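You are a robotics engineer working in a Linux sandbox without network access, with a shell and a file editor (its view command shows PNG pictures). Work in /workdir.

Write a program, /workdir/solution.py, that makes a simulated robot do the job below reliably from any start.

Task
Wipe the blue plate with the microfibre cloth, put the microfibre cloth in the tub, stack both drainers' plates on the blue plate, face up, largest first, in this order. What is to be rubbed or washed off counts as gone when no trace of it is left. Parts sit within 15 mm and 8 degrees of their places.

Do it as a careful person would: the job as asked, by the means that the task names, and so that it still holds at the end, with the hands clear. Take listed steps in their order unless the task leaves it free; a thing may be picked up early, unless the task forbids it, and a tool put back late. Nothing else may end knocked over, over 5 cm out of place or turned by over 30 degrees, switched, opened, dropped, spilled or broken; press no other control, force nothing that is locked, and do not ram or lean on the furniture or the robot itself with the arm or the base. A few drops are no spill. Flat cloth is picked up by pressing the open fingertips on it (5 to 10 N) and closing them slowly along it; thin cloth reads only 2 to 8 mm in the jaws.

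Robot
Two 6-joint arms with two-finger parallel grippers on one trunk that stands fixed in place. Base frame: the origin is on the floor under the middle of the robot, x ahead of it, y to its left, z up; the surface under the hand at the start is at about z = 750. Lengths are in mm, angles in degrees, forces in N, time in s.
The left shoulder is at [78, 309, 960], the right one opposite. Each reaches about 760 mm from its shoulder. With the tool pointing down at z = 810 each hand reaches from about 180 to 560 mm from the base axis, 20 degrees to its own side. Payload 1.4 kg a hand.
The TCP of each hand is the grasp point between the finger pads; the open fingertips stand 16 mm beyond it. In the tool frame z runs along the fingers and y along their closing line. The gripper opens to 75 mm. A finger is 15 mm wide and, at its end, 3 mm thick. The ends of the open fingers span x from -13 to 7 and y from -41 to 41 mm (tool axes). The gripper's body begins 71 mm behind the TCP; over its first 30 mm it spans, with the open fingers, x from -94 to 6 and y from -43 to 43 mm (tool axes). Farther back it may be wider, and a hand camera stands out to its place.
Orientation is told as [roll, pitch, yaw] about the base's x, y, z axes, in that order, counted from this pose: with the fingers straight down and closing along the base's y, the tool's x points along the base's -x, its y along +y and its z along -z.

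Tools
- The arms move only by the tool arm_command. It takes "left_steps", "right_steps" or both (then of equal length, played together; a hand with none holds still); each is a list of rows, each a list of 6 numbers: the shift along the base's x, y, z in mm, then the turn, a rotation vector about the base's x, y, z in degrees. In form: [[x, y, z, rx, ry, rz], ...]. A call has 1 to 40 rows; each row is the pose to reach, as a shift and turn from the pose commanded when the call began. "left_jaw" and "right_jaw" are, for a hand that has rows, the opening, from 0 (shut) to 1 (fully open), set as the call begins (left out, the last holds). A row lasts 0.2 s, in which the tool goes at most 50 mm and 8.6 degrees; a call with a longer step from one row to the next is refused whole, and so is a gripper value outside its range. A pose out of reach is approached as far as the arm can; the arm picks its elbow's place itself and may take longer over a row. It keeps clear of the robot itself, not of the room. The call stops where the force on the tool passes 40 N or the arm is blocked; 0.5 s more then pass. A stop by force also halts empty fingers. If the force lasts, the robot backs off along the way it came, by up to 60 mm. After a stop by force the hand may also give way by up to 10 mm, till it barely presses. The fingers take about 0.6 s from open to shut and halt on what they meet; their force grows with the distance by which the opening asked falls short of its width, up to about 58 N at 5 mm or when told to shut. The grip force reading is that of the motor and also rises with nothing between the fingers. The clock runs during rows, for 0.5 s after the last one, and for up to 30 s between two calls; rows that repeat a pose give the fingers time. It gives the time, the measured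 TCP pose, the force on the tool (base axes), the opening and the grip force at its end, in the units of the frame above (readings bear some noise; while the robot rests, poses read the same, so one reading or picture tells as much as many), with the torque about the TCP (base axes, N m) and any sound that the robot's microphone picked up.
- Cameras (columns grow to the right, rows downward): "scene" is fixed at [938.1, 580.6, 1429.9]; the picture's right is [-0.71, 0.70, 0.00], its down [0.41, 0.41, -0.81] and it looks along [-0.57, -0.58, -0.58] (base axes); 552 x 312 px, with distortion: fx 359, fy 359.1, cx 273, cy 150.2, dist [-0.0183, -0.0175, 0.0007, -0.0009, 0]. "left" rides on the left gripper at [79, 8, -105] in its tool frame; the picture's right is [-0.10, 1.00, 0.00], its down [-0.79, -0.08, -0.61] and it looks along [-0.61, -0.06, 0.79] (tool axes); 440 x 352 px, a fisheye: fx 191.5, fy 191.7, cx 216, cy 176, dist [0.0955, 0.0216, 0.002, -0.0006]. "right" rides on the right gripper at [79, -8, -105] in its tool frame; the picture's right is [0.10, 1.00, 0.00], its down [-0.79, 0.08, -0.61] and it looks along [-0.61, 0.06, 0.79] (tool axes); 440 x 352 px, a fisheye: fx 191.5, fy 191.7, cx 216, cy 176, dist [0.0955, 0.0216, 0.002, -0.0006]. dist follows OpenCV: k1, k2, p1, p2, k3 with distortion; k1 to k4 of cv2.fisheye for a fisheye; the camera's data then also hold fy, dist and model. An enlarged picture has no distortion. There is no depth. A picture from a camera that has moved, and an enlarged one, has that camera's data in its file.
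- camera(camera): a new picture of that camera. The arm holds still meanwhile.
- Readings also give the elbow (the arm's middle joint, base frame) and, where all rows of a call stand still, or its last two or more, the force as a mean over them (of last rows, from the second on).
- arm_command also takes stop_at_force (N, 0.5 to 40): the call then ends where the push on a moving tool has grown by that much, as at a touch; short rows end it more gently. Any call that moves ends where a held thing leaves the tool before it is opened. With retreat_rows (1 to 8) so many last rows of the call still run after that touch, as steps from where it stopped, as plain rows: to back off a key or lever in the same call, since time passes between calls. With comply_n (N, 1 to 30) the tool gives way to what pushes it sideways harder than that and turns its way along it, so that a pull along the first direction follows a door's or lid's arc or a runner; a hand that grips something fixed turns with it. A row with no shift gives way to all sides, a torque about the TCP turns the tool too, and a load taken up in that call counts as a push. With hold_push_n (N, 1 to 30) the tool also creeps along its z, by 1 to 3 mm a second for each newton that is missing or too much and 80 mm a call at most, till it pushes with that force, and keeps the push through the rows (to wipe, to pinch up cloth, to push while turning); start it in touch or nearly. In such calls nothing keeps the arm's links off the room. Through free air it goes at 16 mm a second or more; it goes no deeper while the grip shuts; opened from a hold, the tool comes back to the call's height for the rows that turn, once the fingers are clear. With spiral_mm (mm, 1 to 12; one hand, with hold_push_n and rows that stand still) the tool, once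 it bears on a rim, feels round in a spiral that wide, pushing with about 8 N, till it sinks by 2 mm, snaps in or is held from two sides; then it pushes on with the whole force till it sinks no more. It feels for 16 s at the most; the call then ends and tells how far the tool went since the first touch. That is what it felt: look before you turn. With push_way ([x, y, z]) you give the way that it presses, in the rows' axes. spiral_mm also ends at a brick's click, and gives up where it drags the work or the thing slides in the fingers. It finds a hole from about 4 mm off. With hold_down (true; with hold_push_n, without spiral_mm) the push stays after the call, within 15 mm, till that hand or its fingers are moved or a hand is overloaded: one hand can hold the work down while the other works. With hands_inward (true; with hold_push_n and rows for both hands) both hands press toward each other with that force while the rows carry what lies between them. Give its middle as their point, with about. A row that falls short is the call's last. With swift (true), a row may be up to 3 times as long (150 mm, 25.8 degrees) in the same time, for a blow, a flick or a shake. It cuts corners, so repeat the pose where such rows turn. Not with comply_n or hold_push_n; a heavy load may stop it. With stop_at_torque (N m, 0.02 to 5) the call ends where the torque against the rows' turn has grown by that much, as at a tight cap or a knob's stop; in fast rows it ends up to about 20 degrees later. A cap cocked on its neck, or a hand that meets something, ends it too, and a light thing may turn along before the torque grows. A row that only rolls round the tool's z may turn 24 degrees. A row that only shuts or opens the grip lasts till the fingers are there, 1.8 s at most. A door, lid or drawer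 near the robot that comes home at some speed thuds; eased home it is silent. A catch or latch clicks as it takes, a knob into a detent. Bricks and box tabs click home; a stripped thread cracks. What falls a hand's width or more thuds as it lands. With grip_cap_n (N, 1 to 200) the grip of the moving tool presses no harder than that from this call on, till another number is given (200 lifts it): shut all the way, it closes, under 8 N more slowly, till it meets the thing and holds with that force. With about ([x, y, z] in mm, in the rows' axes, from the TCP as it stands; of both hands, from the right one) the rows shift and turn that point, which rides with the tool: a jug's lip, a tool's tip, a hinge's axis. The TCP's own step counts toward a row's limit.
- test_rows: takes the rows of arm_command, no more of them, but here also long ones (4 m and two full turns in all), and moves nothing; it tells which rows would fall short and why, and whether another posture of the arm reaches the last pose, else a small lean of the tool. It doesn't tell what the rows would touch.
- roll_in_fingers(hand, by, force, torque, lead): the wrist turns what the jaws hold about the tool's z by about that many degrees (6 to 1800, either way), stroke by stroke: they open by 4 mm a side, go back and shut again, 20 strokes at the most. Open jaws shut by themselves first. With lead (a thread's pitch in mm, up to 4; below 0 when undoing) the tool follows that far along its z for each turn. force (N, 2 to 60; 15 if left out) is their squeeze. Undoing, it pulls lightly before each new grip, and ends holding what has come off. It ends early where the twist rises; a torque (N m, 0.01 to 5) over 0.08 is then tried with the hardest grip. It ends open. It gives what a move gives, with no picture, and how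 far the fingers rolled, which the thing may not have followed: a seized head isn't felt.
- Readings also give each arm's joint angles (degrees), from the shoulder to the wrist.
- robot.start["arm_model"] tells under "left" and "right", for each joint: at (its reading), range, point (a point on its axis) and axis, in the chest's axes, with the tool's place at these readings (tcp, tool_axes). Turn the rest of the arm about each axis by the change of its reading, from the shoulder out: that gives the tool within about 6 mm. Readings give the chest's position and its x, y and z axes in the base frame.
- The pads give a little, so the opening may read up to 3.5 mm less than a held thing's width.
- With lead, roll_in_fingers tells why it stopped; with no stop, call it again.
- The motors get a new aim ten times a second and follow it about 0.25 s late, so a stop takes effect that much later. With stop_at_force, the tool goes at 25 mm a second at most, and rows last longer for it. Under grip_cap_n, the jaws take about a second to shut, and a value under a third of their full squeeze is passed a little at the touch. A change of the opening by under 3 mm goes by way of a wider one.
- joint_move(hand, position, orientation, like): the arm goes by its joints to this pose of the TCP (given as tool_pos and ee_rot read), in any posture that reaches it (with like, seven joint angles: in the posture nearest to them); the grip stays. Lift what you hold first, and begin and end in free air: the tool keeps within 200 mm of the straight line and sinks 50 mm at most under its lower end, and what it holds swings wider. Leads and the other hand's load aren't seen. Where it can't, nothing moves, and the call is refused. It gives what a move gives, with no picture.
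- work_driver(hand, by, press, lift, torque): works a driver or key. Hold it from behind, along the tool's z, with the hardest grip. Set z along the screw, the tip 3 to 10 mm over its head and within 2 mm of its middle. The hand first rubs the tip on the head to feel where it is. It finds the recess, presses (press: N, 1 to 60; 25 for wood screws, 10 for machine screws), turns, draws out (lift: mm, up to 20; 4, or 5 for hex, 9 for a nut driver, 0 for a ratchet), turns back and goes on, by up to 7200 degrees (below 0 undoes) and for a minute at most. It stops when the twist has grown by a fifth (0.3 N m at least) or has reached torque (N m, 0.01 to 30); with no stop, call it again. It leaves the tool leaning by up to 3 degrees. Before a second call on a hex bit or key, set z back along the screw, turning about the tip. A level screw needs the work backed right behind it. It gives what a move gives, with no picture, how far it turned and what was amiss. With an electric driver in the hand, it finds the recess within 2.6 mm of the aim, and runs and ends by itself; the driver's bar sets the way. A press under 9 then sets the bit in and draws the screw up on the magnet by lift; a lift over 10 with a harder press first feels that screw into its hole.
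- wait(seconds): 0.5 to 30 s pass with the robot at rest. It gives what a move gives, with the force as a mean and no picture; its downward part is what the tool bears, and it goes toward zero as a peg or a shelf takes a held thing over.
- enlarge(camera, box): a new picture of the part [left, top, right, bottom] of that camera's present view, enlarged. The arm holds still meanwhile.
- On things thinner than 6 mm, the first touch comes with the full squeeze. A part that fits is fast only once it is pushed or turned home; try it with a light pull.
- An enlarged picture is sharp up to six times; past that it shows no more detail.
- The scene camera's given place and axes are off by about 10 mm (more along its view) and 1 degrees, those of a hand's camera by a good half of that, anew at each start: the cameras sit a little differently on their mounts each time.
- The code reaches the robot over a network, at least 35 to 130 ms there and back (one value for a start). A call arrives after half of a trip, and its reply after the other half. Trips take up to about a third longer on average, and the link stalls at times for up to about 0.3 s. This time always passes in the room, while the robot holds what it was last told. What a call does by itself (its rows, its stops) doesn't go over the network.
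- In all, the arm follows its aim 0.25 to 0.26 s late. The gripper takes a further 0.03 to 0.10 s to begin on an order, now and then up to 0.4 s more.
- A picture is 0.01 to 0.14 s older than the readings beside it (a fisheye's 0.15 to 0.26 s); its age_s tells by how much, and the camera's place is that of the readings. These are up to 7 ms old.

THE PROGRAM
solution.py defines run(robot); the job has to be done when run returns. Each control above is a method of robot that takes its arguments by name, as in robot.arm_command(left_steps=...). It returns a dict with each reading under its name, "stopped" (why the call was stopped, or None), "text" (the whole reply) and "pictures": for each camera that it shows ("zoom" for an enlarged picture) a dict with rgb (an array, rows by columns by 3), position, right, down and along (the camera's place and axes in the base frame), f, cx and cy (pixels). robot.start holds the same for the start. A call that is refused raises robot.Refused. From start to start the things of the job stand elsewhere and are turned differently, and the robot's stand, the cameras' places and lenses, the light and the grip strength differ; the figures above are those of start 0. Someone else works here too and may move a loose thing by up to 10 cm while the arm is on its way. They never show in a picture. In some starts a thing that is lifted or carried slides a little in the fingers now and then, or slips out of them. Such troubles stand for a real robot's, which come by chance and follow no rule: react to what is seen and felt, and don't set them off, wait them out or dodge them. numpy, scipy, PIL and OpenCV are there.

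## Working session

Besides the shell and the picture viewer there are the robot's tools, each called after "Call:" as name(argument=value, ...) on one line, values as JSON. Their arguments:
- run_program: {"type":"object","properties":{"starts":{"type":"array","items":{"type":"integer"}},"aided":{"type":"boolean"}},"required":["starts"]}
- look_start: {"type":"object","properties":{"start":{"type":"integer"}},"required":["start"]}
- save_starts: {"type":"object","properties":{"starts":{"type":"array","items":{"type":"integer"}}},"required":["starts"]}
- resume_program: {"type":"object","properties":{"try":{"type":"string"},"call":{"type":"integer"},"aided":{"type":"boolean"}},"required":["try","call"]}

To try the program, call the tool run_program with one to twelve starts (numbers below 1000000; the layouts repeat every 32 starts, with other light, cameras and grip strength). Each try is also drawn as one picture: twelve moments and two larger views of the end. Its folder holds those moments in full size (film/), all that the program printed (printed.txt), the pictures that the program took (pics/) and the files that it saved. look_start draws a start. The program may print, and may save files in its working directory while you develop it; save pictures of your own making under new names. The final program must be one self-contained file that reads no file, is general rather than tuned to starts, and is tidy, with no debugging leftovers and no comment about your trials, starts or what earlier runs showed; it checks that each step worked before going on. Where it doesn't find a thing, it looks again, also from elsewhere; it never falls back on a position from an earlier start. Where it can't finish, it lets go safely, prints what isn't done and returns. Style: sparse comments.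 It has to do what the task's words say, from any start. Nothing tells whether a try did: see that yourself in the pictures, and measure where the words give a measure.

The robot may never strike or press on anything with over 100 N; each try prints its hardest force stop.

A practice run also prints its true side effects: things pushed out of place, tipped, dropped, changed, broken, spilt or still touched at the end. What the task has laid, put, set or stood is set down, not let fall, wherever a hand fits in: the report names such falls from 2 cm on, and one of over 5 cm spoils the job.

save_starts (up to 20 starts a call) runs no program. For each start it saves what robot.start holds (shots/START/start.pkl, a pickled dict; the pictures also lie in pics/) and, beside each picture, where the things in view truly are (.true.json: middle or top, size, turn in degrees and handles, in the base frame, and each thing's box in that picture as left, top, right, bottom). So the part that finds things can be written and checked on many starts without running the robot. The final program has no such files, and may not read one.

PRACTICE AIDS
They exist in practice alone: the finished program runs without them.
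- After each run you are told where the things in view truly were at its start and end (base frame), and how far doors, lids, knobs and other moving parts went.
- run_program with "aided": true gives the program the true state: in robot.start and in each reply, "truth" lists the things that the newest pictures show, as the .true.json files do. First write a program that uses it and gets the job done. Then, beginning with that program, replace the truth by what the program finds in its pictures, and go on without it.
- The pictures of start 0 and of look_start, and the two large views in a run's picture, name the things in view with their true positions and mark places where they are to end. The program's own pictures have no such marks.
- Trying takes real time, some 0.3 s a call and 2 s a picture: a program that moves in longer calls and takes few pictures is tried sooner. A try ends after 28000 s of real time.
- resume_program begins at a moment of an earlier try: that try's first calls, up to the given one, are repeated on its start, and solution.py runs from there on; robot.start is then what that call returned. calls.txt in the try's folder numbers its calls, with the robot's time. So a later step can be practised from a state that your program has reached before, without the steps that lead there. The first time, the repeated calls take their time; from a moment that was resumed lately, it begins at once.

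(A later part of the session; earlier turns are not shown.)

View /workdir/pics/m0.png

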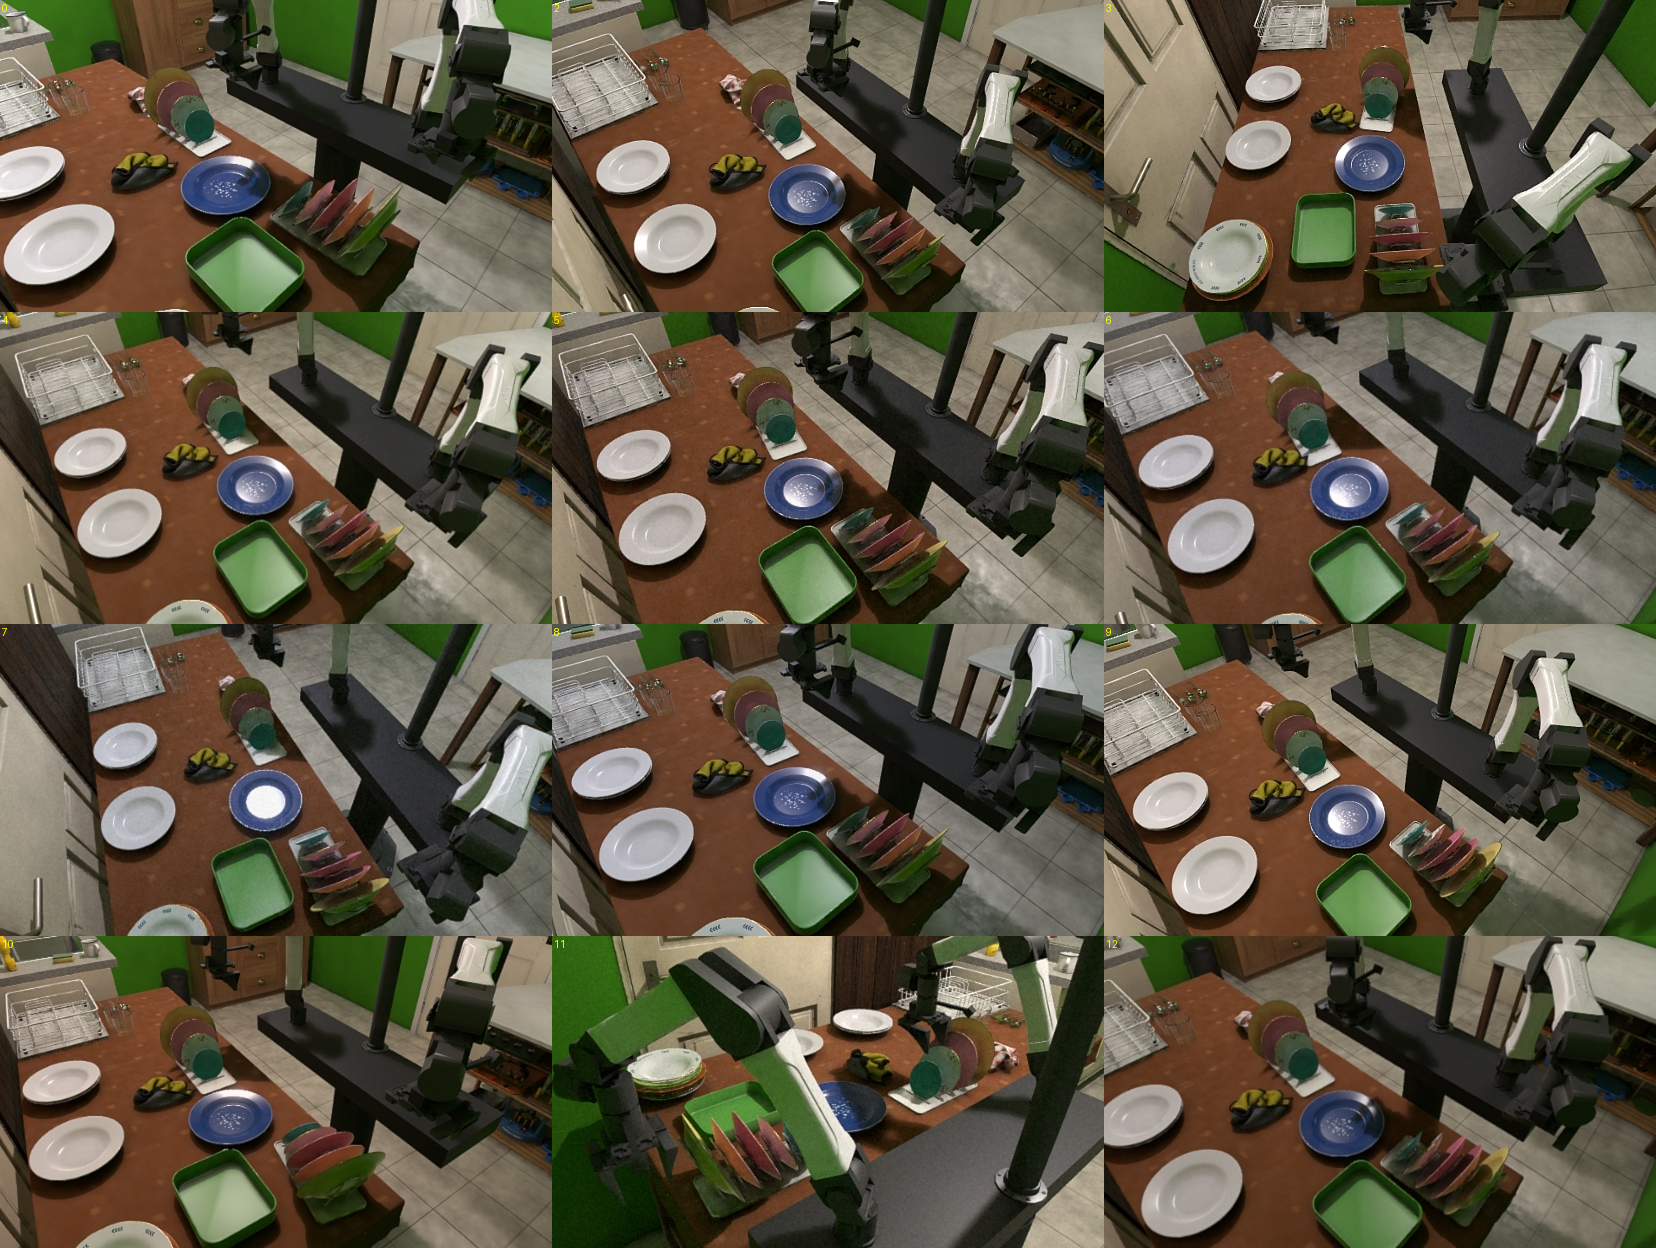

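```bash
cd /workdir; cat > solution.py <<'E'
import numpy as np, pickle
def run(robot):
    print([m for m in dir(robot) if not m.startswith('_')])
    for box in ([270,160,410,280],[130,55,250,160],[170,140,280,225],[100,135,190,200]):
        r=robot.enlarge(camera='scene',box=box)
        print(r.keys(), {k:(v if k!='rgb' else v.shape) for k,v in r['pictures']['zoom'].items()})
        print(r['text'])
    r=robot.enlarge(camera='right',box=[0,80,200,230])
    print({k:(v if k!='rgb' else v.shape) for k,v in r['pictures']['zoom'].items()})
    r=robot.enlarge(camera='right',box=[200,120,330,250])
    r=robot.arm_command(right_steps=[[10*i,0,5*i,0,0,0] for i in range(1,6)])
    print(r['text']); print(r.keys(), r['pictures'].keys())
    print(r.get('truth'))
    r=robot.test_rows(right_steps=[[100,0,0,0,0,0],[500,0,0,0,0,0]])
    print(r)
E
```

```text
(no output)
```

Call:
run_program(starts=[0], aided=true)

```text
start 0: the program ran to its end; ended at 2 s after 8 calls; force stops 0; side effects: none; picture: runs/004_start0/film.png
truly, at the start (base frame, mm): microfibre cloth middle [627.0, -271.0, 767.0], its own corners [[518.0, -238.0, 756.0], [626.0, -274.0, 753.0], [676.0, -313.0, 753.0], [629.0, -275.0, 791.0]], 31% lying open; blue plate middle [490.0, -40.0, 765.0], turned -90.0 degrees; cloth tub top [635.0, 200.0, 754.0], turned -90.0 degrees; enamel plate middle [405.0, 363.0, 848.0], turned -61.0 degrees; enamel plate middle [389.0, -452.0, 848.0], turned 114.0 degrees; snack plate middle [408.0, 311.0, 833.0], turned -61.0 degrees; snack plate middle [411.0, 267.0, 833.0], turned -61.0 degrees; snack plate middle [390.0, -400.0, 833.0], turned 114.0 degrees; cake plate middle [414.0, 216.0, 819.0], turned -61.0 degrees; cake plate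 middle [391.0, -349.0, 819.0], turned 114.0 degrees; sambal dish middle [418.0, 166.0, 803.0], turned -61.0 degrees; sambal dish middle [392.0, -299.0, 803.0], turned 114.0 degrees; plate drainer middle [391.0, -349.0, 828.0], turned 89.0 degrees; plate drainer middle [411.0, 259.0, 828.0], turned -86.0 degrees
truly, at the end (base frame, mm): microfibre cloth middle [627.0, -271.0, 767.0], its own corners [[518.0, -238.0, 756.0], [626.0, -274.0, 753.0], [676.0, -313.0, 753.0], [629.0, -275.0, 791.0]], 31% lying open; blue plate middle [490.0, -40.0, 765.0], turned -90.0 degrees; cloth tub top [635.0, 200.0, 754.0], turned -90.0 degrees; enamel plate middle [405.0, 363.0, 848.0], turned -61.0 degrees; enamel plate middle [389.0, -452.0, 848.0], turned 114.0 degrees; snack plate middle [408.0, 311.0, 833.0], turned -61.0 degrees; snack plate middle [411.0, 267.0, 833.0], turned -61.0 degrees; snack plate middle [390.0, -400.0, 833.0], turned 114.0 degrees; cake plate middle [414.0, 216.0, 819.0], turned -61.0 degrees; cake plate middle [391.0, -349.0, 819.0], turned 114.0 degrees; sambal dish middle [418.0, 166.0, 803.0], turned -61.0 degrees; sambal dish middle [392.0, -299.0, 803.0], turned 114.0 degrees; plate drainer middle [411.0, 259.0, 828.0], turned -86.0 degrees; plate drainer middle [391.0, -349.0, 828.0], turned 89.0 degrees
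t: row 1, 2 (row 1: joint 4 at its end (1 is at the shoulder); short by 88.0 mm and 0.0 degrees; no clear posture reaches the last pose from here)', 'right hand would fall short': 'row 1, 2 (row 1: joint 4 at its end (1 is at the shoulder); short by 88.0 mm and 0.0 degrees; no clear posture reaches the last pose from here)', 'truth': [{'name': 'microfibre cloth', 'centre': [627.0, -271.0, 767.0], 'corners': [[712.0, -263.0, 758.0], [552.0, -211.0, 768.0], [518.0, -238.0, 756.0], [627.0, -339.0, 775.0]], 'top_z': 800.0, 'own_corners': [[518.0, -238.0, 756.0], [626.0, -274.0, 753.0], [676.0, -313.0, 753.0], [629.0, -275.0, 791.0]], 'lies_open': 0.31}, {'name': 'blue plate', 'centre': [490.0, -40.0, 765.0], 'size': [246.0, 246.0, 30.0], 'yaw': -90.0, 'tilt': 0, 'foot_top_z': [750.0, 780.0]}, {'name': 'cloth tub', 'top': [635.0, 200.0, 754.0], 'size': [214.0, 174.0], 'yaw': -90.0}, {'name': 'enamel plate', 'centre': [405.0, 363.0, 848.0], 'size': [211.0, 211.0, 28.0], 'yaw': -61.0, 'tilt': 70, 'foot_top_z': [730.0, 967.0]}, {'name': 'enamel plate', 'centre': [389.0, -452.0, 848.0], 'size': [211.0, 211.0, 28.0], 'yaw': 114.0, 'tilt': 70, 'foot_top_z': [730.0, 967.0]}, {'name': 'snack plate', 'centre': [408.0, 311.0, 833.0], 'size': [177.0, 177.0, 24.0], 'yaw': -61.0, 'tilt': 70, 'foot_top_z': [734.0, 932.0]}, {'name': 'snack plate', 'centre': [411.0, 267.0, 833.0], 'size': [177.0, 177.0, 24.0], 'yaw': -61.0, 'tilt': 70, 'foot_top_z': [734.0, 932.0]}, {'name': 'snack plate', 'centre': [390.0, -400.0, 833.0], 'size': [177.0, 177.0, 24.0], 'yaw': 114.0, 'tilt': 70, 'foot_top_z': [734.0, 932.0]}, {'name': 'cake plate', 'centre': [414.0, 216.0, 819.0], 'size': [145.0, 145.0, 20.0], 'yaw': -61.0, 'tilt': 70, 'foot_top_z': [738.0, 900.0]}, {'name': 'cake plate', 'centre': [391.0, -349.0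, 819.0], 'size': [145.0, 145.0, 20.0], 'yaw': 114.0, 'tilt': 70, 'foot_top_z': [738.0, 900.0]}, {'name': 'sambal dish', 'centre': [418.0, 166.0, 803.0], 'size': [111.0, 111.0, 19.0], 'yaw': -61.0, 'tilt': 70, 'foot_top_z': [740.0, 866.0]}, {'name': 'sambal dish', 'centre': [392.0, -299.0, 803.0], 'size': [111.0, 111.0, 19.0], 'yaw': 114.0, 'tilt': 70, 'foot_top_z': [740.0, 866.0]}, {'name': 'plate drainer', 'centre': [411.0, 259.0, 828.0], 'size': [287.0, 130.0, 156.0], 'yaw': -86.0, 'tilt': 0, 'foot_top_z': [750.0, 906.0]}, {'name': 'plate drainer', 'centre': [391.0, -349.0, 828.0], 'size': [287.0, 130.0, 156.0], 'yaw': 89.0, 'tilt': 0, 'foot_top_z': [750.0, 906.0]}], 'pictures': {}}
```

```bash
cd /workdir; ls -R runs/004_start0; cut -c1-700 runs/004_start0/printed.txt | head -60; cat runs/004_start0/calls.txt | cut -c1-200
```

```text
runs/004_start0:
calls.txt
film
film.png
pics
printed.txt
solution.py

runs/004_start0/film:
00_0s.png
01_0s.png
02_0s.png
03_0s.png
04_0s.png
05_0s.png
06_2s.png
07_2s.png
08_2s.png
09_2s.png
10_2s.png
11_2s.png

runs/004_start0/pics:
000_left.json
000_left.png
000_right.json
000_right.png
000_scene.json
000_scene.png
001_zoom.json
001_zoom.png
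002_zoom.json
002_zoom.png
003_zoom.json
003_zoom.png
004_zoom.json
004_zoom.png
005_zoom.json
005_zoom.png
006_zoom.json
006_zoom.png
['Refused', 'start']
dict_keys(['stopped', 'text', '2.60 times; it has an f, cx and cy of its own', 'truth', 'pictures']) {'position': array([ 938.1,  580.6, 1429.9]), 'right': array([-0.71  ,  0.7042,  0.    ]), 'down': array([ 0.4112,  0.4145, -0.8118]), 'along': array([-0.5717, -0.5764, -0.5839]), 'f': 934.8, 'cx': 100.1, 'cy': -25.6, 'age_s': 0.116, 'rgb': (315, 552, 3)}
2.60 times; it has an f, cx and cy of its own
dict_keys(['stopped', 'text', '2.98 times; it has an f, cx and cy of its own', 'truth', 'pictures']) {'position': array([ 938.1,  580.6, 1429.9]), 'right': array([-0.71  ,  0.7042,  0.    ]), 'down': array([ 0.4112,  0.4145, -0.8118]), 'along': array([-0.5717, -0.5764, -0.5839]), 'f': 1070.1, 'cx': 524.3, 'cy': 285.2, 'age_s': 0.117, 'rgb': (315, 552, 3)}
2.98 times; it has an f, cx and cy of its own
dict_keys(['stopped', 'text', '3.69 times; it has an f, cx and cy of its own', 'truth', 'pictures']) {'position': array([ 938.1,  580.6, 1429.9]), 'right': array([-0.71  ,  0.7042,  0.    ]), 'down': array([ 0.4112,  0.4145, -0.8118]), 'along': array([-0.5717, -0.5764, -0.5839]), 'f': 1326.3, 'cx': 453.5, 'cy': 37.7, 'age_s': 0.093, 'rgb': (315, 552, 3)}
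3.69 times; it has an f, cx and cy of its own
dict_keys(['stopped', 'text', '4.81 times; it has an f, cx and cy of its own', 'truth', 'pictures']) {'position': array([ 938.1,  580.6, 1429.9]), 'right': array([-0.71  ,  0.7042,  0.    ]), 'down': array([ 0.4112,  0.4145, -0.8118]), 'along': array([-0.5717, -0.5764, -0.5839]), 'f': 1728.0, 'cx': 893.9, 'cy': 73.8, 'age_s': 0.094, 'rgb': (315, 552, 3)}
4.81 times; it has an f, cx and cy of its own
{'position': array([ 224.9, -147. , 1092.4]), 'right': array([-9.99e-02,  9.95e-01,  9.00e-04]), 'down': array([0.7768, 0.0775, 0.625 ]), 'along': array([ 0.6217,  0.0632, -0.7807]), 'f': 270.6, 'cx': 462.5, 'cy': 267.8, 'age_s': 0.167, 'rgb': (440, 440, 3)}
time: 2.2
left_tool_pos: [278.8, 440.3, 986.1]
left_ee_rot: [0.7, 0.0, 0.3]
left_contact_force: [-0.4, 0.1, 0.6]
left_torque: [-0.02, -0.01, 0.0]
left_opening: 75.0
left_finger_force: 0.0
left_joint angles: [-27.8, 5.3, 0.0, 97.7, 76.7, 90.7, -27.5]
left_elbow: [99.0, 321.0, 1222.9]
right_tool_pos: [359.2, -135.6, 1013.7]
right_ee_rot: [0.8, -2.5, 0.0]
right_contact_force: [-7.5, -2.6, -5.5]
right_torque: [0.07, -0.26, -0.05]
right_opening: 75.0
right_finger_force: 0.1
right_joint angles: [25.7, 23.0, 0.0, 68.8, 85.6, 90.3, 25.7]
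right_elbow: [171.0, -247.0, 1202.9]
right joints allow a turn about the tool's z of: [90.0, -150.0]
chest position: [-0.1, 0.0, 959.9]
chest axes: [[1.0, 0.0, 0.0], [0.0, 1.0, 0.0], [0.0, 0.0, 1.0]]
dict_keys(['stopped', 'text', 'time', 'left_tool_pos', 'left_ee_rot', 'left_contact_force', 'left_torque', 'left_opening', 'left_finger_force', 'left_joint angles', 'left_elbow', 'right_tool_pos', 'right_ee_rot', 'right_contact_force', 'right_torque', 'right_opening', 'right_finger_force', 'right_joint angles', 'right_elbow', "right joints allow a turn about the tool's z of", 'chest position', 'chest axes', 'truth', 'pictures']) dict_keys([])
[{'name': 'microfibre cloth', 'centre': [627.0, -271.0, 767.0], 'corners': [[712.0, -263.0, 758.0], [552.0, -211.0, 768.0], [518.0, -238.0, 756.0], [627.0, -339.0, 775.0]], 'top_z': 800.0, 'own_corners': [[518.0, -238.0, 756.0], [626.0, -274.0, 753.0], [676.0, -313.0, 753.0], [629.0, -275.0, 791.0]], 'lies_open': 0.31}, {'name': 'blue plate', 'centre': [490.0, -40.0, 765.0], 'size': [246.0, 246.0, 30.0], 'yaw': -90.0, 'tilt': 0, 'foot_top_z': [750.0, 780.0]}, {'name': 'cloth tub', 'top': [635.0, 200.0, 754.0], 'size': [214.0, 174.0], 'yaw': -90.0}, {'name': 'enamel plate', 'centre': [405.0, 363.0, 848.0], 'size': [211.0, 211.0, 28.0], 'yaw': -61.0, 'tilt': 70, 'foot_top_z': [730.0, 967.0]}, 
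{'stopped': None, 'text': 'right hand would fall short: row 1, 2 (row 1: joint 4 at its end (1 is at the shoulder); short by 88.0 mm and 0.0 degrees; no clear posture reaches the last pose from here)', 'right hand would fall short': 'row 1, 2 (row 1: joint 4 at its end (1 is at the shoulder); short by 88.0 mm and 0.0 degrees; no clear posture reaches the last pose from here)', 'truth': [{'name': 'microfibre cloth', 'centre': [627.0, -271.0, 767.0], 'corners': [[712.0, -263.0, 758.0], [552.0, -211.0, 768.0], [518.0, -238.0, 756.0], [627.0, -339.0, 775.0]], 'top_z': 800.0, 'own_corners': [[518.0, -238.0, 756.0], [626.0, -274.0, 753.0], [676.0, -313.0, 753.0], [629.0, -275.0, 791.0]], 'lies_ope
1 0.1 s enlarge
2 0.2 s enlarge
3 0.3 s enlarge
4 0.4 s enlarge
5 0.5 s enlarge
6 0.6 s enlarge
7 2.2 s arm_command
8 2.3 s test_rows
```

```bash
cd /workdir; cat > mont.py <<'E'
import sys
from PIL import Image, ImageDraw
def mont(files,out,cols=2,scale=1.0):
    ims=[Image.open(f).convert('RGB') for f in files]
    ims=[i.resize((int(i.width*scale),int(i.height*scale)),Image.LANCZOS) for i in ims]
    w=max(i.width for i in ims);h=max(i.height for i in ims)
    rows=(len(ims)+cols-1)//cols
    M=Image.new('RGB',(w*cols,h*rows))
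    for k,(i,f) in enumerate(zip(ims,files)):
        ImageDraw.Draw(i).text((2,2),f.split('/')[-1],fill='yellow')
        M.paste(i,((k%cols)*w,(k//cols)*h))
    M.save(out)
if __name__=='__main__':
    mont(sys.argv[4:],sys.argv[1],int(sys.argv[2]),float(sys.argv[3]))
E
python3 mont.py pics/a.png 2 1.4 runs/004_start0/pics/00[1-6]_zoom.png
```

```text
(no output)
```

View /workdir/pics/a.png

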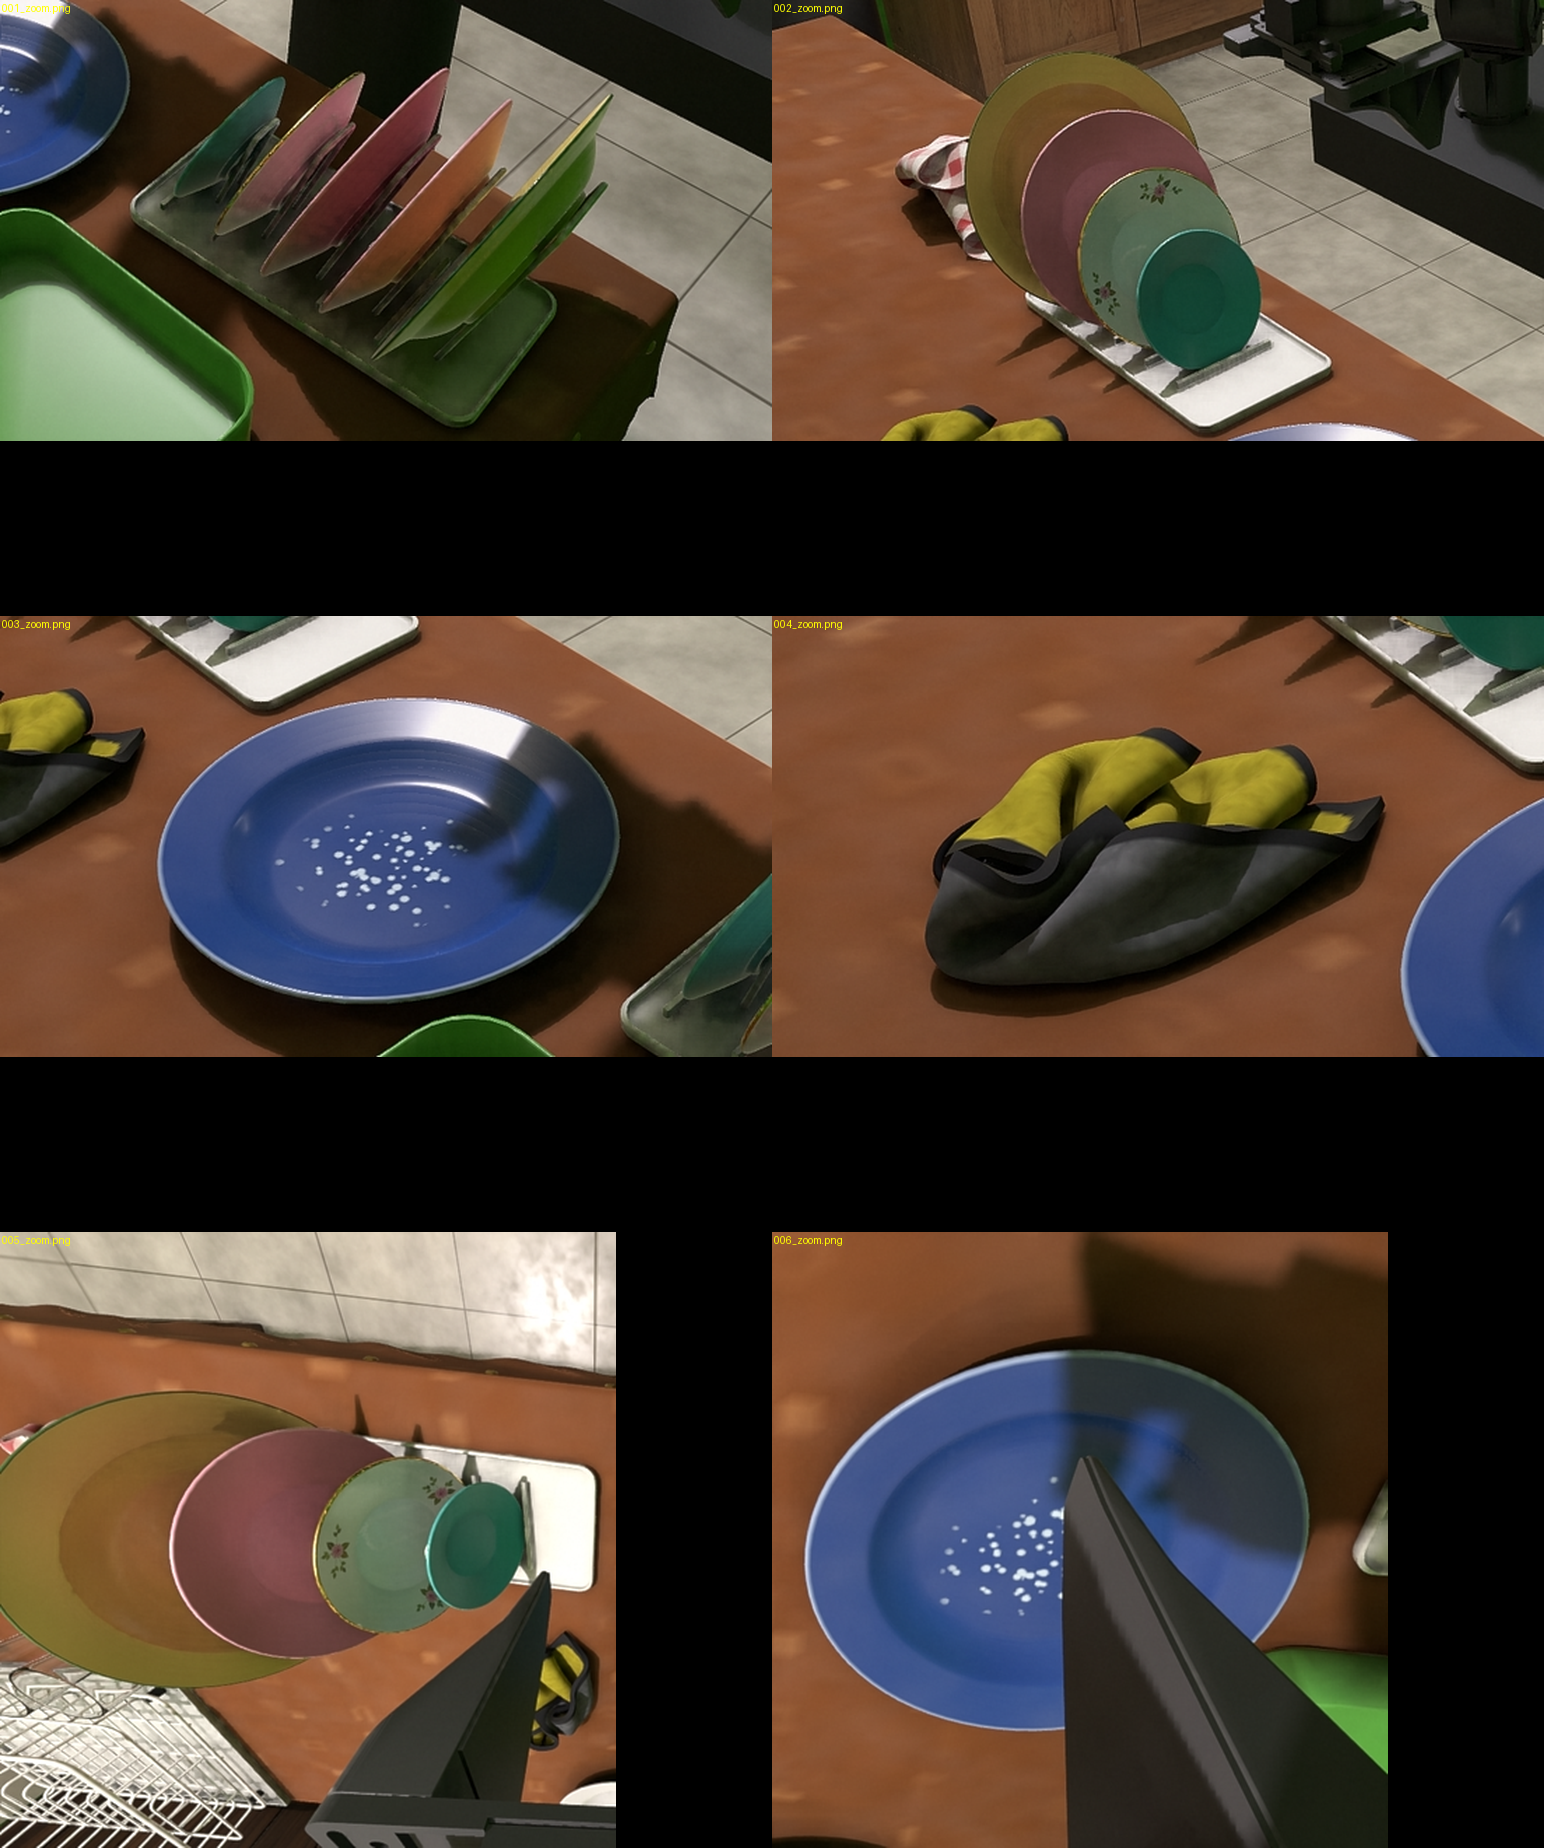

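```bash
mkdir -p /workdir/src; cd /workdir; cat > src/kin.py <<'E'
import numpy as np
import cv2
from scipy.spatial.transform import Rotation

UP = np.array([0.0, 0.0, 1.0])
TOOL_DOWN = np.diag([-1.0, 1.0, -1.0])


# ---------------------------------------------------------------- geometry

def unit(v):
    v = np.asarray(v, float)
    return v / np.linalg.norm(v, axis=-1, keepdims=True)


def rot(vector):
    """Rotation matrix of a rotation vector in degrees."""
    return cv2.Rodrigues(np.radians(np.asarray(vector, float)))[0]


def rotvec(R):
    return Rotation.from_matrix(R).as_rotvec(degrees=True)


def pose(R, p):
    T = np.eye(4)
    T[:3, :3], T[:3, 3] = R, p
    return T


def inv(T):
    return pose(T[:3, :3].T, -T[:3, :3].T @ T[:3, 3])


def apply(T, points):
    return np.asarray(points, float) @ T[:3, :3].T + T[:3, 3]


def shifted(T, shift):
    return pose(T[:3, :3], T[:3, 3] + shift)


def frame(z, y, p):
    """Pose at p with this z axis and its y axis as near to y as can be."""
    z = unit(z)
    x = unit(np.cross(y, z))
    return pose(np.column_stack([x, np.cross(z, x), z]), p)


def heading(degrees):
    return np.array([np.cos(np.radians(degrees)), np.sin(np.radians(degrees)), 0.0])


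def azimuth(v):
    return np.degrees(np.arctan2(v[1], v[0]))


def gap(A, B):
    """Shift and turn from pose A to pose B, in the base's axes."""
    return np.r_[B[:3, 3] - A[:3, 3], rotvec(B[:3, :3] @ A[:3, :3].T)]


def between(A, B, t):
    d = gap(A, B) * t
    return pose(rot(d[3:]) @ A[:3, :3], A[:3, 3] + d[:3])


class Chain:
    """Forward and inverse kinematics of one arm, from the robot's own description."""

    def __init__(self, model, chest):
        self.used = [i for i, (lo, hi) in enumerate(model['range']) if hi > lo]
        self.at = np.array(model['at'], float)[self.used]
        self.low, self.high = np.array(model['range'], float)[self.used].T
        self.points = apply(chest, np.array(model['point'])[self.used])
        self.axes = unit(np.array(model['axis'])[self.used]) @ chest[:3, :3].T
        axes = np.array(model['tool_axes'], float)
        self.tool = chest @ frame(axes[2], axes[1], model['tcp'])
        self.base = self.points[0]

    def forward(self, q):
        """Tool pose, and the joints' points and axes."""
        R, t = np.eye(3), np.zeros(3)
        points, axes = [], []
        for point, axis, turn in zip(self.points, self.axes, q - self.at):
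            points.append(R @ point + t)
            axes.append(R @ axis)
            R = R @ rot(axis * turn)
            t = points[-1] - R @ point
        return pose(R, t) @ self.tool, np.array(points), np.array(axes)

    def solve(self, T, seed):
        """Joint angles that reach T, or None."""
        q = np.array(seed, float)
        for _ in range(40):
            now, points, axes = self.forward(q)
            turn = cv2.Rodrigues(T[:3, :3] @ now[:3, :3].T)[0].ravel()
            error = np.r_[T[:3, 3] - now[:3, 3], 200 * turn]
            if np.abs(error).max() < 0.2:
                return q
            J = np.vstack([np.cross(axes, now[:3, 3] - points).T, 200 * axes.T])
            step = np.degrees(np.linalg.solve(J.T @ J + 30 * np.eye(6), J.T @ error))
            new = np.clip(q + step * min(1.0, 25 / np.abs(step).max()), self.low, self.high)
            if np.abs(new - q).max() < 0.004:
                break
            q = new
        return None

    def margin(self, q):
        return -1.0 if q is None else min((q - self.low).min(), (self.high - q).min())
E
cat > dev.py <<'E'
import pickle,sys,json,glob
import numpy as np
sys.path.insert(0,'/workdir/src')
from kin import *
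def start(s): return pickle.load(open(f'/workdir/shots/{s}/start.pkl','rb'))
def chains(d):
    chest=pose(np.array(d['chest axes']).T,d['chest position'])
    return {s:Chain(d['arm_model'][s],chest) for s in ('left','right')}
def truth(s):
    T={}
    for c in ('scene','left','right'):
        for t in json.load(open(f'/workdir/shots/{s}/pics/000_{c}.true.json'))['things']:
            T[(t['name'],tuple(t.get('centre',t.get('top'))))]=t
    return list(T.values())
E
python3 - <<'E'
from dev import *
import time
np.set_printoptions(precision=1,suppress=True,linewidth=150)
d=start(0);C=chains(d)
q=np.array([25.7,23.0,68.8,85.6,90.3,25.7])
T=C['right'].forward(q)[0]; print(T[:3,3], Rotation.from_matrix(T[:3,:3]@TOOL_DOWN).as_euler('xyz',degrees=True))
for s in (2,11,31):
    e=start(s)
    for side in ('left','right'):
        T=C[side].forward(np.array(e[side+'_joint angles'])[C[side].used])[0]
        print(s,side,T[:3,3]-e[side+'_tool_pos'],Rotation.from_matrix(T[:3,:3]@TOOL_DOWN).as_euler('xyz',degrees=True)-e[side+'_ee_rot'])
        p=e['pictures'][side]
        Tt=pose(Rotation.from_euler('xyz',e[side+'_ee_rot'],degrees=True).as_matrix()@TOOL_DOWN,e[side+'_tool_pos'])
        M=inv(Tt)@pose(np.column_stack([p['right'],p['down'],p['along']]),p['position'])
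        print('   mount',M[:3,3],np.round(M[:3,:3].T,3).tolist(),p['f'],p['fy'],p['cx'],p['cy'],p['dist'].tolist())
# feasibility of placing
for side,sg in (('right',1),('left',-1)):
  for blue in ((440,-90),(490,-90),(440,60),(490,60)):
    for r,z in ((95,790),(45,830)):
      for pitch in (15,25,35):
        ok=[]
        for az in range(-40,121,10):
            h=heading(sg*az)
            zt=h*np.cos(np.radians(pitch))-UP*np.sin(np.radians(pitch))
            T=frame(zt,UP*sg,np.r_[blue,z]-h*r)
            best=-1
            for roll in (90,-90):
                q=C[side].solve(T,[30,50,130,-50,90,roll]); best=max(best,C[side].margin(q))
            ok.append('%3d'%best if best>=0 else '  .')
        print(side,blue,r,pitch,' '.join(ok))
E
```

```text
[ 359.4 -135.7 1013.3] [ 0.9 -2.5 -0. ]
2 left [-0.2  0.1 -0.2] [0. 0. 0.]
   mount [  77.4    7.7 -104.8] [[-0.098, 0.995, -0.001], [-0.787, -0.078, -0.613], [-0.61, -0.059, 0.79]] 191.5 191.7 216.0 176.0 [0.0955, 0.0216, 0.002, -0.0006]
2 right [-0.2  0.4 -0. ] [ 0.  -0.1 -0. ]
   mount [  79.3   -7.7 -104.4] [[0.097, 0.995, -0.001], [-0.786, 0.076, -0.613], [-0.61, 0.06, 0.79]] 191.5 191.7 216.0 176.0 [0.0955, 0.0216, 0.002, -0.0006]
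11 left [-0.2 -0.2 -0.2] [-0.   0.1 -0. ]
   mount [  79.4    6.7 -105.1] [[-0.096, 0.995, 0.001], [-0.787, -0.075, -0.612], [-0.609, -0.06, 0.791]] 191.5 191.7 216.0 176.0 [0.0955, 0.0216, 0.002, -0.0006]
11 right [-0.2 -0.  -0.6] [ 0.  0. -0.]
   mount [  76.2   -7.6 -100.6] [[0.098, 0.995, 0.001], [-0.787, 0.078, -0.612], [-0.61, 0.059, 0.79]] 191.5 191.7 216.0 176.0 [0.0955, 0.0216, 0.002, -0.0006]
31 left [ 0.1  0.5 -0.3] [ 0.  0. -0.]
   mount [  80.     7.4 -104.5] [[-0.098, 0.995, 0.003], [-0.787, -0.076, -0.613], [-0.609, -0.062, 0.79]] 191.5 191.7 216.0 176.0 [0.0955, 0.0216, 0.002, -0.0006]
31 right [-0.2 -0.1 -0. ] [ 0. -0. -0.]
   mount [  79.2   -7.7 -104.9] [[0.099, 0.995, 0.002], [-0.787, 0.079, -0.612], [-0.609, 0.059, 0.791]] 191.5 191.7 216.0 176.0 [0.0955, 0.0216, 0.002, -0.0006]
right (440, -90) 95 15   .   .   .   .   .   .   .   .   .   .  19  17  13  14   .   .   .
right (440, -90) 95 25   .   .   .   .   0   .   .   .   1  21  32  26  23  23  12   .   .
right (440, -90) 95 35   .   .   .   .   .  10   8  11  16  25  37  36  33  33  23   .   .
right (440, -90) 45 15   .   .   .   3   .   .   .   .   .   7  22  23  15  13  10   .   .
right (440, -90) 45 25   .   .   .   .   7  14  11  13  21  28  37  30  25  23  23   .   .
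right (440, -90) 45 35   .   .   .   .   2  14  19  21  26  33  42  39  35  33  30   7   .
right (490, -90) 95 15   .   .   .   2   .   .   .   .   .   7  26  17  13  13   .   .   .
right (490, -90) 95 25   .   .   .   .   7   0   .   3  14  31  33  26  23  23   .   .   .
right (490, -90) 95 35   .   .   .   .   2  15  19  22  28  38  41  36  33  33   3   .   .
right (490, -90) 45 15   .   .   .   9   3   .   .   0   7  18  32  23  15  13   .   .   .
right (490, -90) 45 25   .   .   .   0  11  19  19  23  30  41  38  30  25  23   6   .   .
right (490, -90) 45 35   .   .   .   .   7  17  27  33  38  46  45  39  35  33  15   .   .
right (440, 60) 95 15   .   .   .   .   .   8   .   .   .   .   4  18  26  18  13   .   .
right (440, 60) 95 25   .   .   .   .   .   .  11  10   9  15  25  40  33  26  23   .   .
right (440, 60) 95 35   .   .   .   .   .   .   7  18  29  34  41  49  41  36  33  17   .
right (440, 60) 45 15   .   .   .   .   2  12  10   6   7  10  17  27  32  22  15  13   .
right (440, 60) 45 25   .   .   .   .   .   4  14  22  27  31  38  47  37  30  25  23   .
right (440, 60) 45 35   .   .   .   .   .   .  10  20  29  37  47  53  45  38  34  25   .
right (490, 60) 95 15   .   .   .   .   2  10   0   .   .   4  15  29  25  17  13   .   .
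right (490, 60) 95 25   .   .   .   .   .   5  15  17  18  24  35  41  32  26  23   .   .
right (490, 60) 95 35   .   .   .   .   .   0  12  22  32  42  52  47  40  35  32   .   .
right (490, 60) 45 15   .   .   .   .   7  15  16  13  15  19  26  37  30  21  14   .   .
right (490, 60) 45 25   .   .   .   .   .   9  17  24  30  37  44  45  36  29  24   .   .
right (490, 60) 45 35   .   .   .   .   .   4  14  23  31  40  49  51  43  37  34   .   .
left (440, -90) 95 15   .   .   .   .   .   7   2   .   .   .   5  18  30  20  14   .   .
left (440, -90) 95 25   .   .   .   .   .   .   9  15  13  17  26  39  36  28  24   .   .
left (440, -90) 95 35   .   .   .   .   .   .   4  16  26  36  44  52  43  37  34  18   .
left (440, -90) 45 15   .   .   .   .   0  11  16  11  10  13  19  28  35  25  17  13   .
left (440, -90) 45 25   .   .   .   .   .   2  12  20  27  33  39  48  40  32  26  23   .
left (440, -90) 45 35   .   .   .   .   .   .   8  18  27  35  44  53  47  40  35  26   .
left (490, -90) 95 15   .   .   .   .   0  11   6   1   2   7  16  28  28  19  14   .   .
left (490, -90) 95 25   .   .   .   .   .   3  13  21  21  26  35  44  34  27  23   .   .
left (490, -90) 95 35   .   .   .   .   .   .   9  20  30  39  49  50  42  37  33   .   .
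left (490, -90) 45 15   .   .   .   .   6  14  20  17  18  21  28  37  33  23  16   .   .
left (490, -90) 45 25   .   .   .   .   .   7  15  22  29  35  42  48  38  31  25   .   .
left (490, -90) 45 35   .   .   .   .   .   1  12  21  29  38  46  53  45  39  32   .   .
left (440, 60) 95 15   .   .   .   .   .   .   .   .   .   .  12  20  14  13   2   .   .
left (440, 60) 95 25   .   .   .   .   .   .   .   .   0  16  33  29  24  23  20   .   .
left (440, 60) 95 35   .   .   .   .   .   6  12  13  17  25  36  38  34  33  29   1   .
left (440, 60) 45 15   .   .   .   0   4   .   .   .   .   6  19  27  18  13  13   .   .
left (440, 60) 45 25   .   .   .   .   3  14  14  15  20  29  37  33  27  23  23   0   .
left (440, 60) 45 35   .   .   .   .   .  10  21  24  28  34  42  42  36  33  33  12   .
left (490, 60) 95 15   .   .   .   .   .   .   .   .   .   4  22  21  14  13   .   .   .
left (490, 60) 95 25   .   .   .   .   3   6   1   4  13  27  36  29  24  23   .   .   .
left (490, 60) 95 35   .   .   .   .   .  11  21  24  29  37  44  38  34  33  11   .   .
left (490, 60) 45 15   .   .   .   6   9   2   0   2   7  16  28  26  18  13   1   .   .
left (490, 60) 45 25   .   .   .   .   8  17  22  24  29  38  41  33  26  23  16   .   .
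left (490, 60) 45 35   .   .   .   .   3  14  24  33  40  46  48  41  36  33  20   .   .
```

```bash
cd /workdir; cat > src/cam.py <<'E'


# ---------------------------------------------------------------- cameras

class View:
    """A picture with its camera's pose and lens."""

    def __init__(self, picture):
        self.rgb = np.asarray(picture['rgb'])
        self.T = frame(picture['along'], picture['down'], picture['position'])
        self.f = np.array([picture['f'], picture.get('fy', picture['f'])], float)
        self.c = np.array([picture['cx'], picture['cy']], float)
        self.model = picture.get('model')
        self.dist = np.asarray(picture.get('dist', np.zeros(5)), float)
        self.size = np.array(self.rgb.shape[1::-1])

    def pixels(self, P):
        """Pixels of points given in the camera's frame."""
        k = self.dist
        if self.model == 'fisheye':
            r = np.hypot(P[..., 0], P[..., 1]) + 1e-9
            t = np.arctan2(r, P[..., 2])
            s = np.minimum(t, 1.6) ** 2
            xy = P[..., :2] * (t * (1 + s * (k[0] + s * (k[1] + s * (k[2] + s * k[3])))) / r)[..., None]
        else:
            xy = P[..., :2] / np.maximum(P[..., 2:], 1e-3)
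            if self.model == 'radial':
                x, y = xy[..., 0], xy[..., 1]
                s = np.minimum(x * x + y * y, 1.5)
                g = 1 + s * (k[0] + s * (k[1] + s * k[4]))
                xy = np.stack([x * g + 2 * k[2] * x * y + k[3] * (s + 2 * x * x),
                               y * g + k[2] * (s + 2 * y * y) + 2 * k[3] * x * y], -1)
        return xy * self.f + self.c

    def project(self, points):
        return self.pixels(apply(inv(self.T), points))
E
cat > src/explore_motion.py <<'E'

class Body:
    def __init__(self, robot):
        self.robot = robot
        self.now = robot.start
        chest = pose(np.array(self.now['chest axes']).T, self.now['chest position'])
        self.chain = {s: Chain(robot.start['arm_model'][s], chest) for s in ('left', 'right')}

    def tool(self, side):
        R = Rotation.from_euler('xyz', self.now[side + '_ee_rot'], degrees=True).as_matrix()
        return pose(R @ TOOL_DOWN, self.now[side + '_tool_pos'])

    def joints(self, side):
        return np.array(self.now[side + '_joint angles'])[self.chain[side].used]

    def command(self, side, rows, jaw=None, **options):
        if jaw is not None:
            options[side + '_jaw'] = float(np.clip(jaw / 75.0, 0, 1))
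        options[side + '_steps'] = [[round(float(v), 3) for v in row] for row in rows]
        self.now = self.robot.arm_command(**options)
        return self.now['stopped']

    def follow(self, side, poses, speed=40.0, turn=7.0, jaw=None, **options):
        poses = [self.tool(side)] + list(poses)
        cost = [max(np.linalg.norm(d[:3]) / speed, np.linalg.norm(d[3:]) / turn, 1e-6)
                for d in (gap(a, b) for a, b in zip(poses, poses[1:]))]
        ends = np.r_[0, np.cumsum(cost)]
        n = int(np.ceil(ends[-1]))
        path = []
        for s in np.linspace(0, ends[-1], n + 1)[1:]:
            i = min(np.searchsorted(ends, s), len(cost)) - 1
            path.append(between(poses[i], poses[i + 1], (s - ends[i]) / cost[i]))
        origin = poses[0]
        for k in range(0, n, 40):
            stopped = self.command(side, [gap(origin, T) for T in path[k:k + 40]], jaw, **options)
            if stopped:
                return stopped
            origin = path[min(k + 39, n - 1)]

    def swing(self, side, T, seed=None, **kw):
        chain, q0 = self.chain[side], self.joints(side)
        q1 = chain.solve(T, q0 if seed is None else seed)
        if q1 is None:
            print('unreachable', side, T[:3, 3]); return 'unreachable'
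        return self.follow(side, [chain.forward(q0 + (q1 - q0) * t)[0] for t in np.linspace(0, 1, 13)[1:-1]] + [T], **kw)

    def settle(self, side, T, tol=1.5, n=3, log=False):
        for _ in range(n):
            d = gap(self.tool(side), T)
            if log: print('  gap', np.round(d, 1))
            if np.linalg.norm(d[:3]) < tol and np.linalg.norm(d[3:]) < 1.0:
                break
            self.follow(side, [T])
        if log: print('  end', np.round(gap(self.tool(side), T), 1))

    def look(self, camera):
        return View(self.robot.camera(camera=camera)['pictures'][camera])

    def zoom(self, view, camera, points, margin=4):
        px = view.project(points)
        lo = np.clip(px.min(0) - margin, 0, view.size); hi = np.clip(px.max(0) + margin, 0, view.size)
        return View(self.robot.enlarge(camera=camera, box=[int(lo[0]), int(lo[1]), int(hi[0]), int(hi[1])])['pictures']['zoom'])
E
cat > src/e1.py <<'E'

import pickle
def run(robot):
    np.set_printoptions(precision=1,suppress=True,linewidth=150)
    B=Body(robot); log=[]
    sc=View(robot.start['pictures']['scene'])
    cam=sc.T[:3,3]
    box=np.array([[x,y,z] for x in(-1,1) for y in(-1,1) for z in(-1,1)])
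    # gripper profile
    p=np.array([470,-60,900.])
    d=unit(cam-p)
    for name,T in (('x',frame(-UP+0*d, np.cross(UP,heading(azimuth(d))),p)),):
        pass
    z=unit(np.cross(d,np.cross(d,UP)))   # down, square to the line of sight
    for k,y in enumerate((np.cross(UP,d),)):
        T=frame(z,y,p)
        print(B.chain['right'].solve(T,B.joints('right')))
        B.swing('right',T); B.settle('right',T,log=True)
        v=B.zoom(sc,'scene',apply(T,box*[10,60,60]+[0,0,-40])); log.append(('grip',v,B.tool('right')))
        v=B.zoom(sc,'scene',apply(T,box*[10,120,170]+[0,0,-140])); log.append(('grip',v,B.tool('right')))
        B.command('right',[[0]*6]*3,jaw=0)
        v=B.zoom(sc,'scene',apply(T,box*[10,60,60]+[0,0,-40])); log.append(('grip',v,B.tool('right')))
        log.append(('shut',B.look('right'),B.tool('right')))
    # placing posture
    h=heading(55); zt=h*np.cos(np.radians(25))-UP*np.sin(np.radians(25))
    T=frame(zt,UP,[440,-100,900])
    B.swing('right',T,seed=[30,50,130,-50,90,90],jaw=30); B.settle('right',T,log=True); print(B.joints('right'))
    v=B.zoom(sc,'scene',apply(T,box*[120,60,170]+[0,0,-140])); log.append(('grip',v,B.tool('right')))
    log.append(('30',B.look('right'),B.tool('right')))
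    # left hand: edge-on views of the left drainer
    for y in (375,290,190):
        T=frame([0.35,0,-0.94],[0,1,0],[330,y,960])
        T=frame([0.2,0,-0.98],[0,1,0],[360,y,1000])
        B.swing('left',T); B.settle('left',T,log=True)
        v=B.look('left'); log.append(('left',v,B.tool('left')))
    pickle.dump([(n,v.__dict__,T) for n,v,T in log],open('log.pkl','wb'))
E
cat src/kin.py src/cam.py src/explore_motion.py src/e1.py > solution.py
```

```text
(no output)
```

Call:
run_program(starts=[0])

```text
start 0: the program ran to its end; ended at 17 s after 21 calls; force stops 0; side effects: none; picture: runs/005_start0/film.png
truly, at the start (base frame, mm): microfibre cloth middle [627.0, -271.0, 767.0], its own corners [[518.0, -238.0, 756.0], [626.0, -274.0, 753.0], [676.0, -313.0, 753.0], [629.0, -275.0, 791.0]], 31% lying open; blue plate middle [490.0, -40.0, 765.0], turned -90.0 degrees; cloth tub top [635.0, 200.0, 754.0], turned -90.0 degrees; enamel plate middle [405.0, 363.0, 848.0], turned -61.0 degrees; enamel plate middle [389.0, -452.0, 848.0], turned 114.0 degrees; snack plate middle [408.0, 311.0, 833.0], turned -61.0 degrees; snack plate middle [411.0, 267.0, 833.0], turned -61.0 degrees; snack plate middle [390.0, -400.0, 833.0], turned 114.0 degrees; cake plate middle [414.0, 216.0, 819.0], turned -61.0 degrees; cake plate middle [391.0, -349.0, 819.0], turned 114.0 degrees; sambal dish middle [418.0, 166.0, 803.0], turned -61.0 degrees; sambal dish middle [392.0, -299.0, 803.0], turned 114.0 degrees; plate drainer middle [391.0, -349.0, 828.0], turned 89.0 degrees; plate drainer middle [411.0, 259.0, 828.0], turned -86.0 degrees
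truly, at the end (base frame, mm): microfibre cloth middle [627.0, -271.0, 767.0], its own corners [[518.0, -238.0, 756.0], [626.0, -274.0, 753.0], [676.0, -313.0, 753.0], [629.0, -275.0, 791.0]], 31% lying open; blue plate middle [490.0, -40.0, 765.0], turned -90.0 degrees; cloth tub top [635.0, 200.0, 754.0], turned -90.0 degrees; enamel plate middle [405.0, 363.0, 848.0], turned -61.0 degrees; enamel plate middle [389.0, -452.0, 848.0], turned 114.0 degrees; snack plate middle [408.0, 311.0, 833.0], turned -61.0 degrees; snack plate middle [411.0, 267.0, 833.0], turned -61.0 degrees; snack plate middle [390.0, -400.0, 833.0], turned 114.0 degrees; cake plate middle [414.0, 216.0, 819.0], turned -61.0 degrees; cake plate middle [391.0, -349.0, 819.0], turned 114.0 degrees; sambal dish middle [418.0, 166.0, 803.0], turned -61.0 degrees; sambal dish middle [392.0, -299.0, 803.0], turned 114.0 degrees; plate drainer middle [411.0, 259.0, 828.0], turned -86.0 degrees; plate drainer middle [391.0, -349.0, 828.0], turned 89.0 degrees; tub middle [635.0, 200.0, 772.0], turned -90.0 degrees
[ 27.3  27.9  91.2  30.   75.6 -22.5]
  gap [-0.6 -1.8 -7.7  0.1  0.9  0.1]
  gap [-0.3 -0.6  0.2 -0.1 -0.  -0.2]
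  end [-0.3 -0.6  0.2 -0.1 -0.  -0.2]
  gap [-0.3  0.7 11.7  0.1 -0.8 -0.1]
  gap [-1.   0.7 -2.2 -0.1  0.9 -0. ]
  gap [ 0.5  0.7 -0.8 -0.2  0.1 -0. ]
  end [ 0.5  0.7 -0.8 -0.2  0.1 -0. ]
[  8.7  20.4 134.2 -31.   49.1  66.3]
  gap [ 3.1  0.5 -0.1 -0.4 -0.5  0. ]
  gap [-0.7  0.3 -0.2  0.1  0.2  0. ]
  end [-0.7  0.3 -0.2  0.1  0.2  0. ]
  gap [-3.8 -0.7  1.5  0.6 -0.   0.3]
  gap [-0.7 -0.8 -0.2  0.1  0.3 -0.2]
  end [-0.7 -0.8 -0.2  0.1  0.3 -0.2]
  gap [ 2.6  0.1 -1.   0.2  0.2  0.2]
  gap [ 0.6  0.3  0.  -0.2  0.1 -0. ]
  end [ 0.6  0.3  0.  -0.2  0.1 -0. ]
```

```bash
cd /workdir; ls runs; ls runs/*5_start0 runs/*5_start0/pics
```

```text
004_start0
005_start0
runs/005_start0:
calls.txt
film
film.png
log.pkl
pics
printed.txt
solution.py

runs/005_start0/pics:
000_left.json
000_left.png
000_right.json
000_right.png
000_scene.json
000_scene.png
003_zoom.json
003_zoom.png
004_zoom.json
004_zoom.png
006_zoom.json
006_zoom.png
008_right.json
008_right.png
013_zoom.json
013_zoom.png
014_right.json
014_right.png
017_left.json
017_left.png
020_left.json
020_left.png
024_left.json
024_left.png
```

```bash
cd /workdir; R=runs/005_start0/pics; python3 mont.py pics/a.png 2 1.4 $R/003_zoom.png $R/004_zoom.png $R/006_zoom.png $R/013_zoom.png;  python3 mont.py pics/b.png 3 1.3 $R/008_right.png $R/014_right.png $R/017_left.png $R/020_left.png $R/024_left.png
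```

```text
(no output)
```

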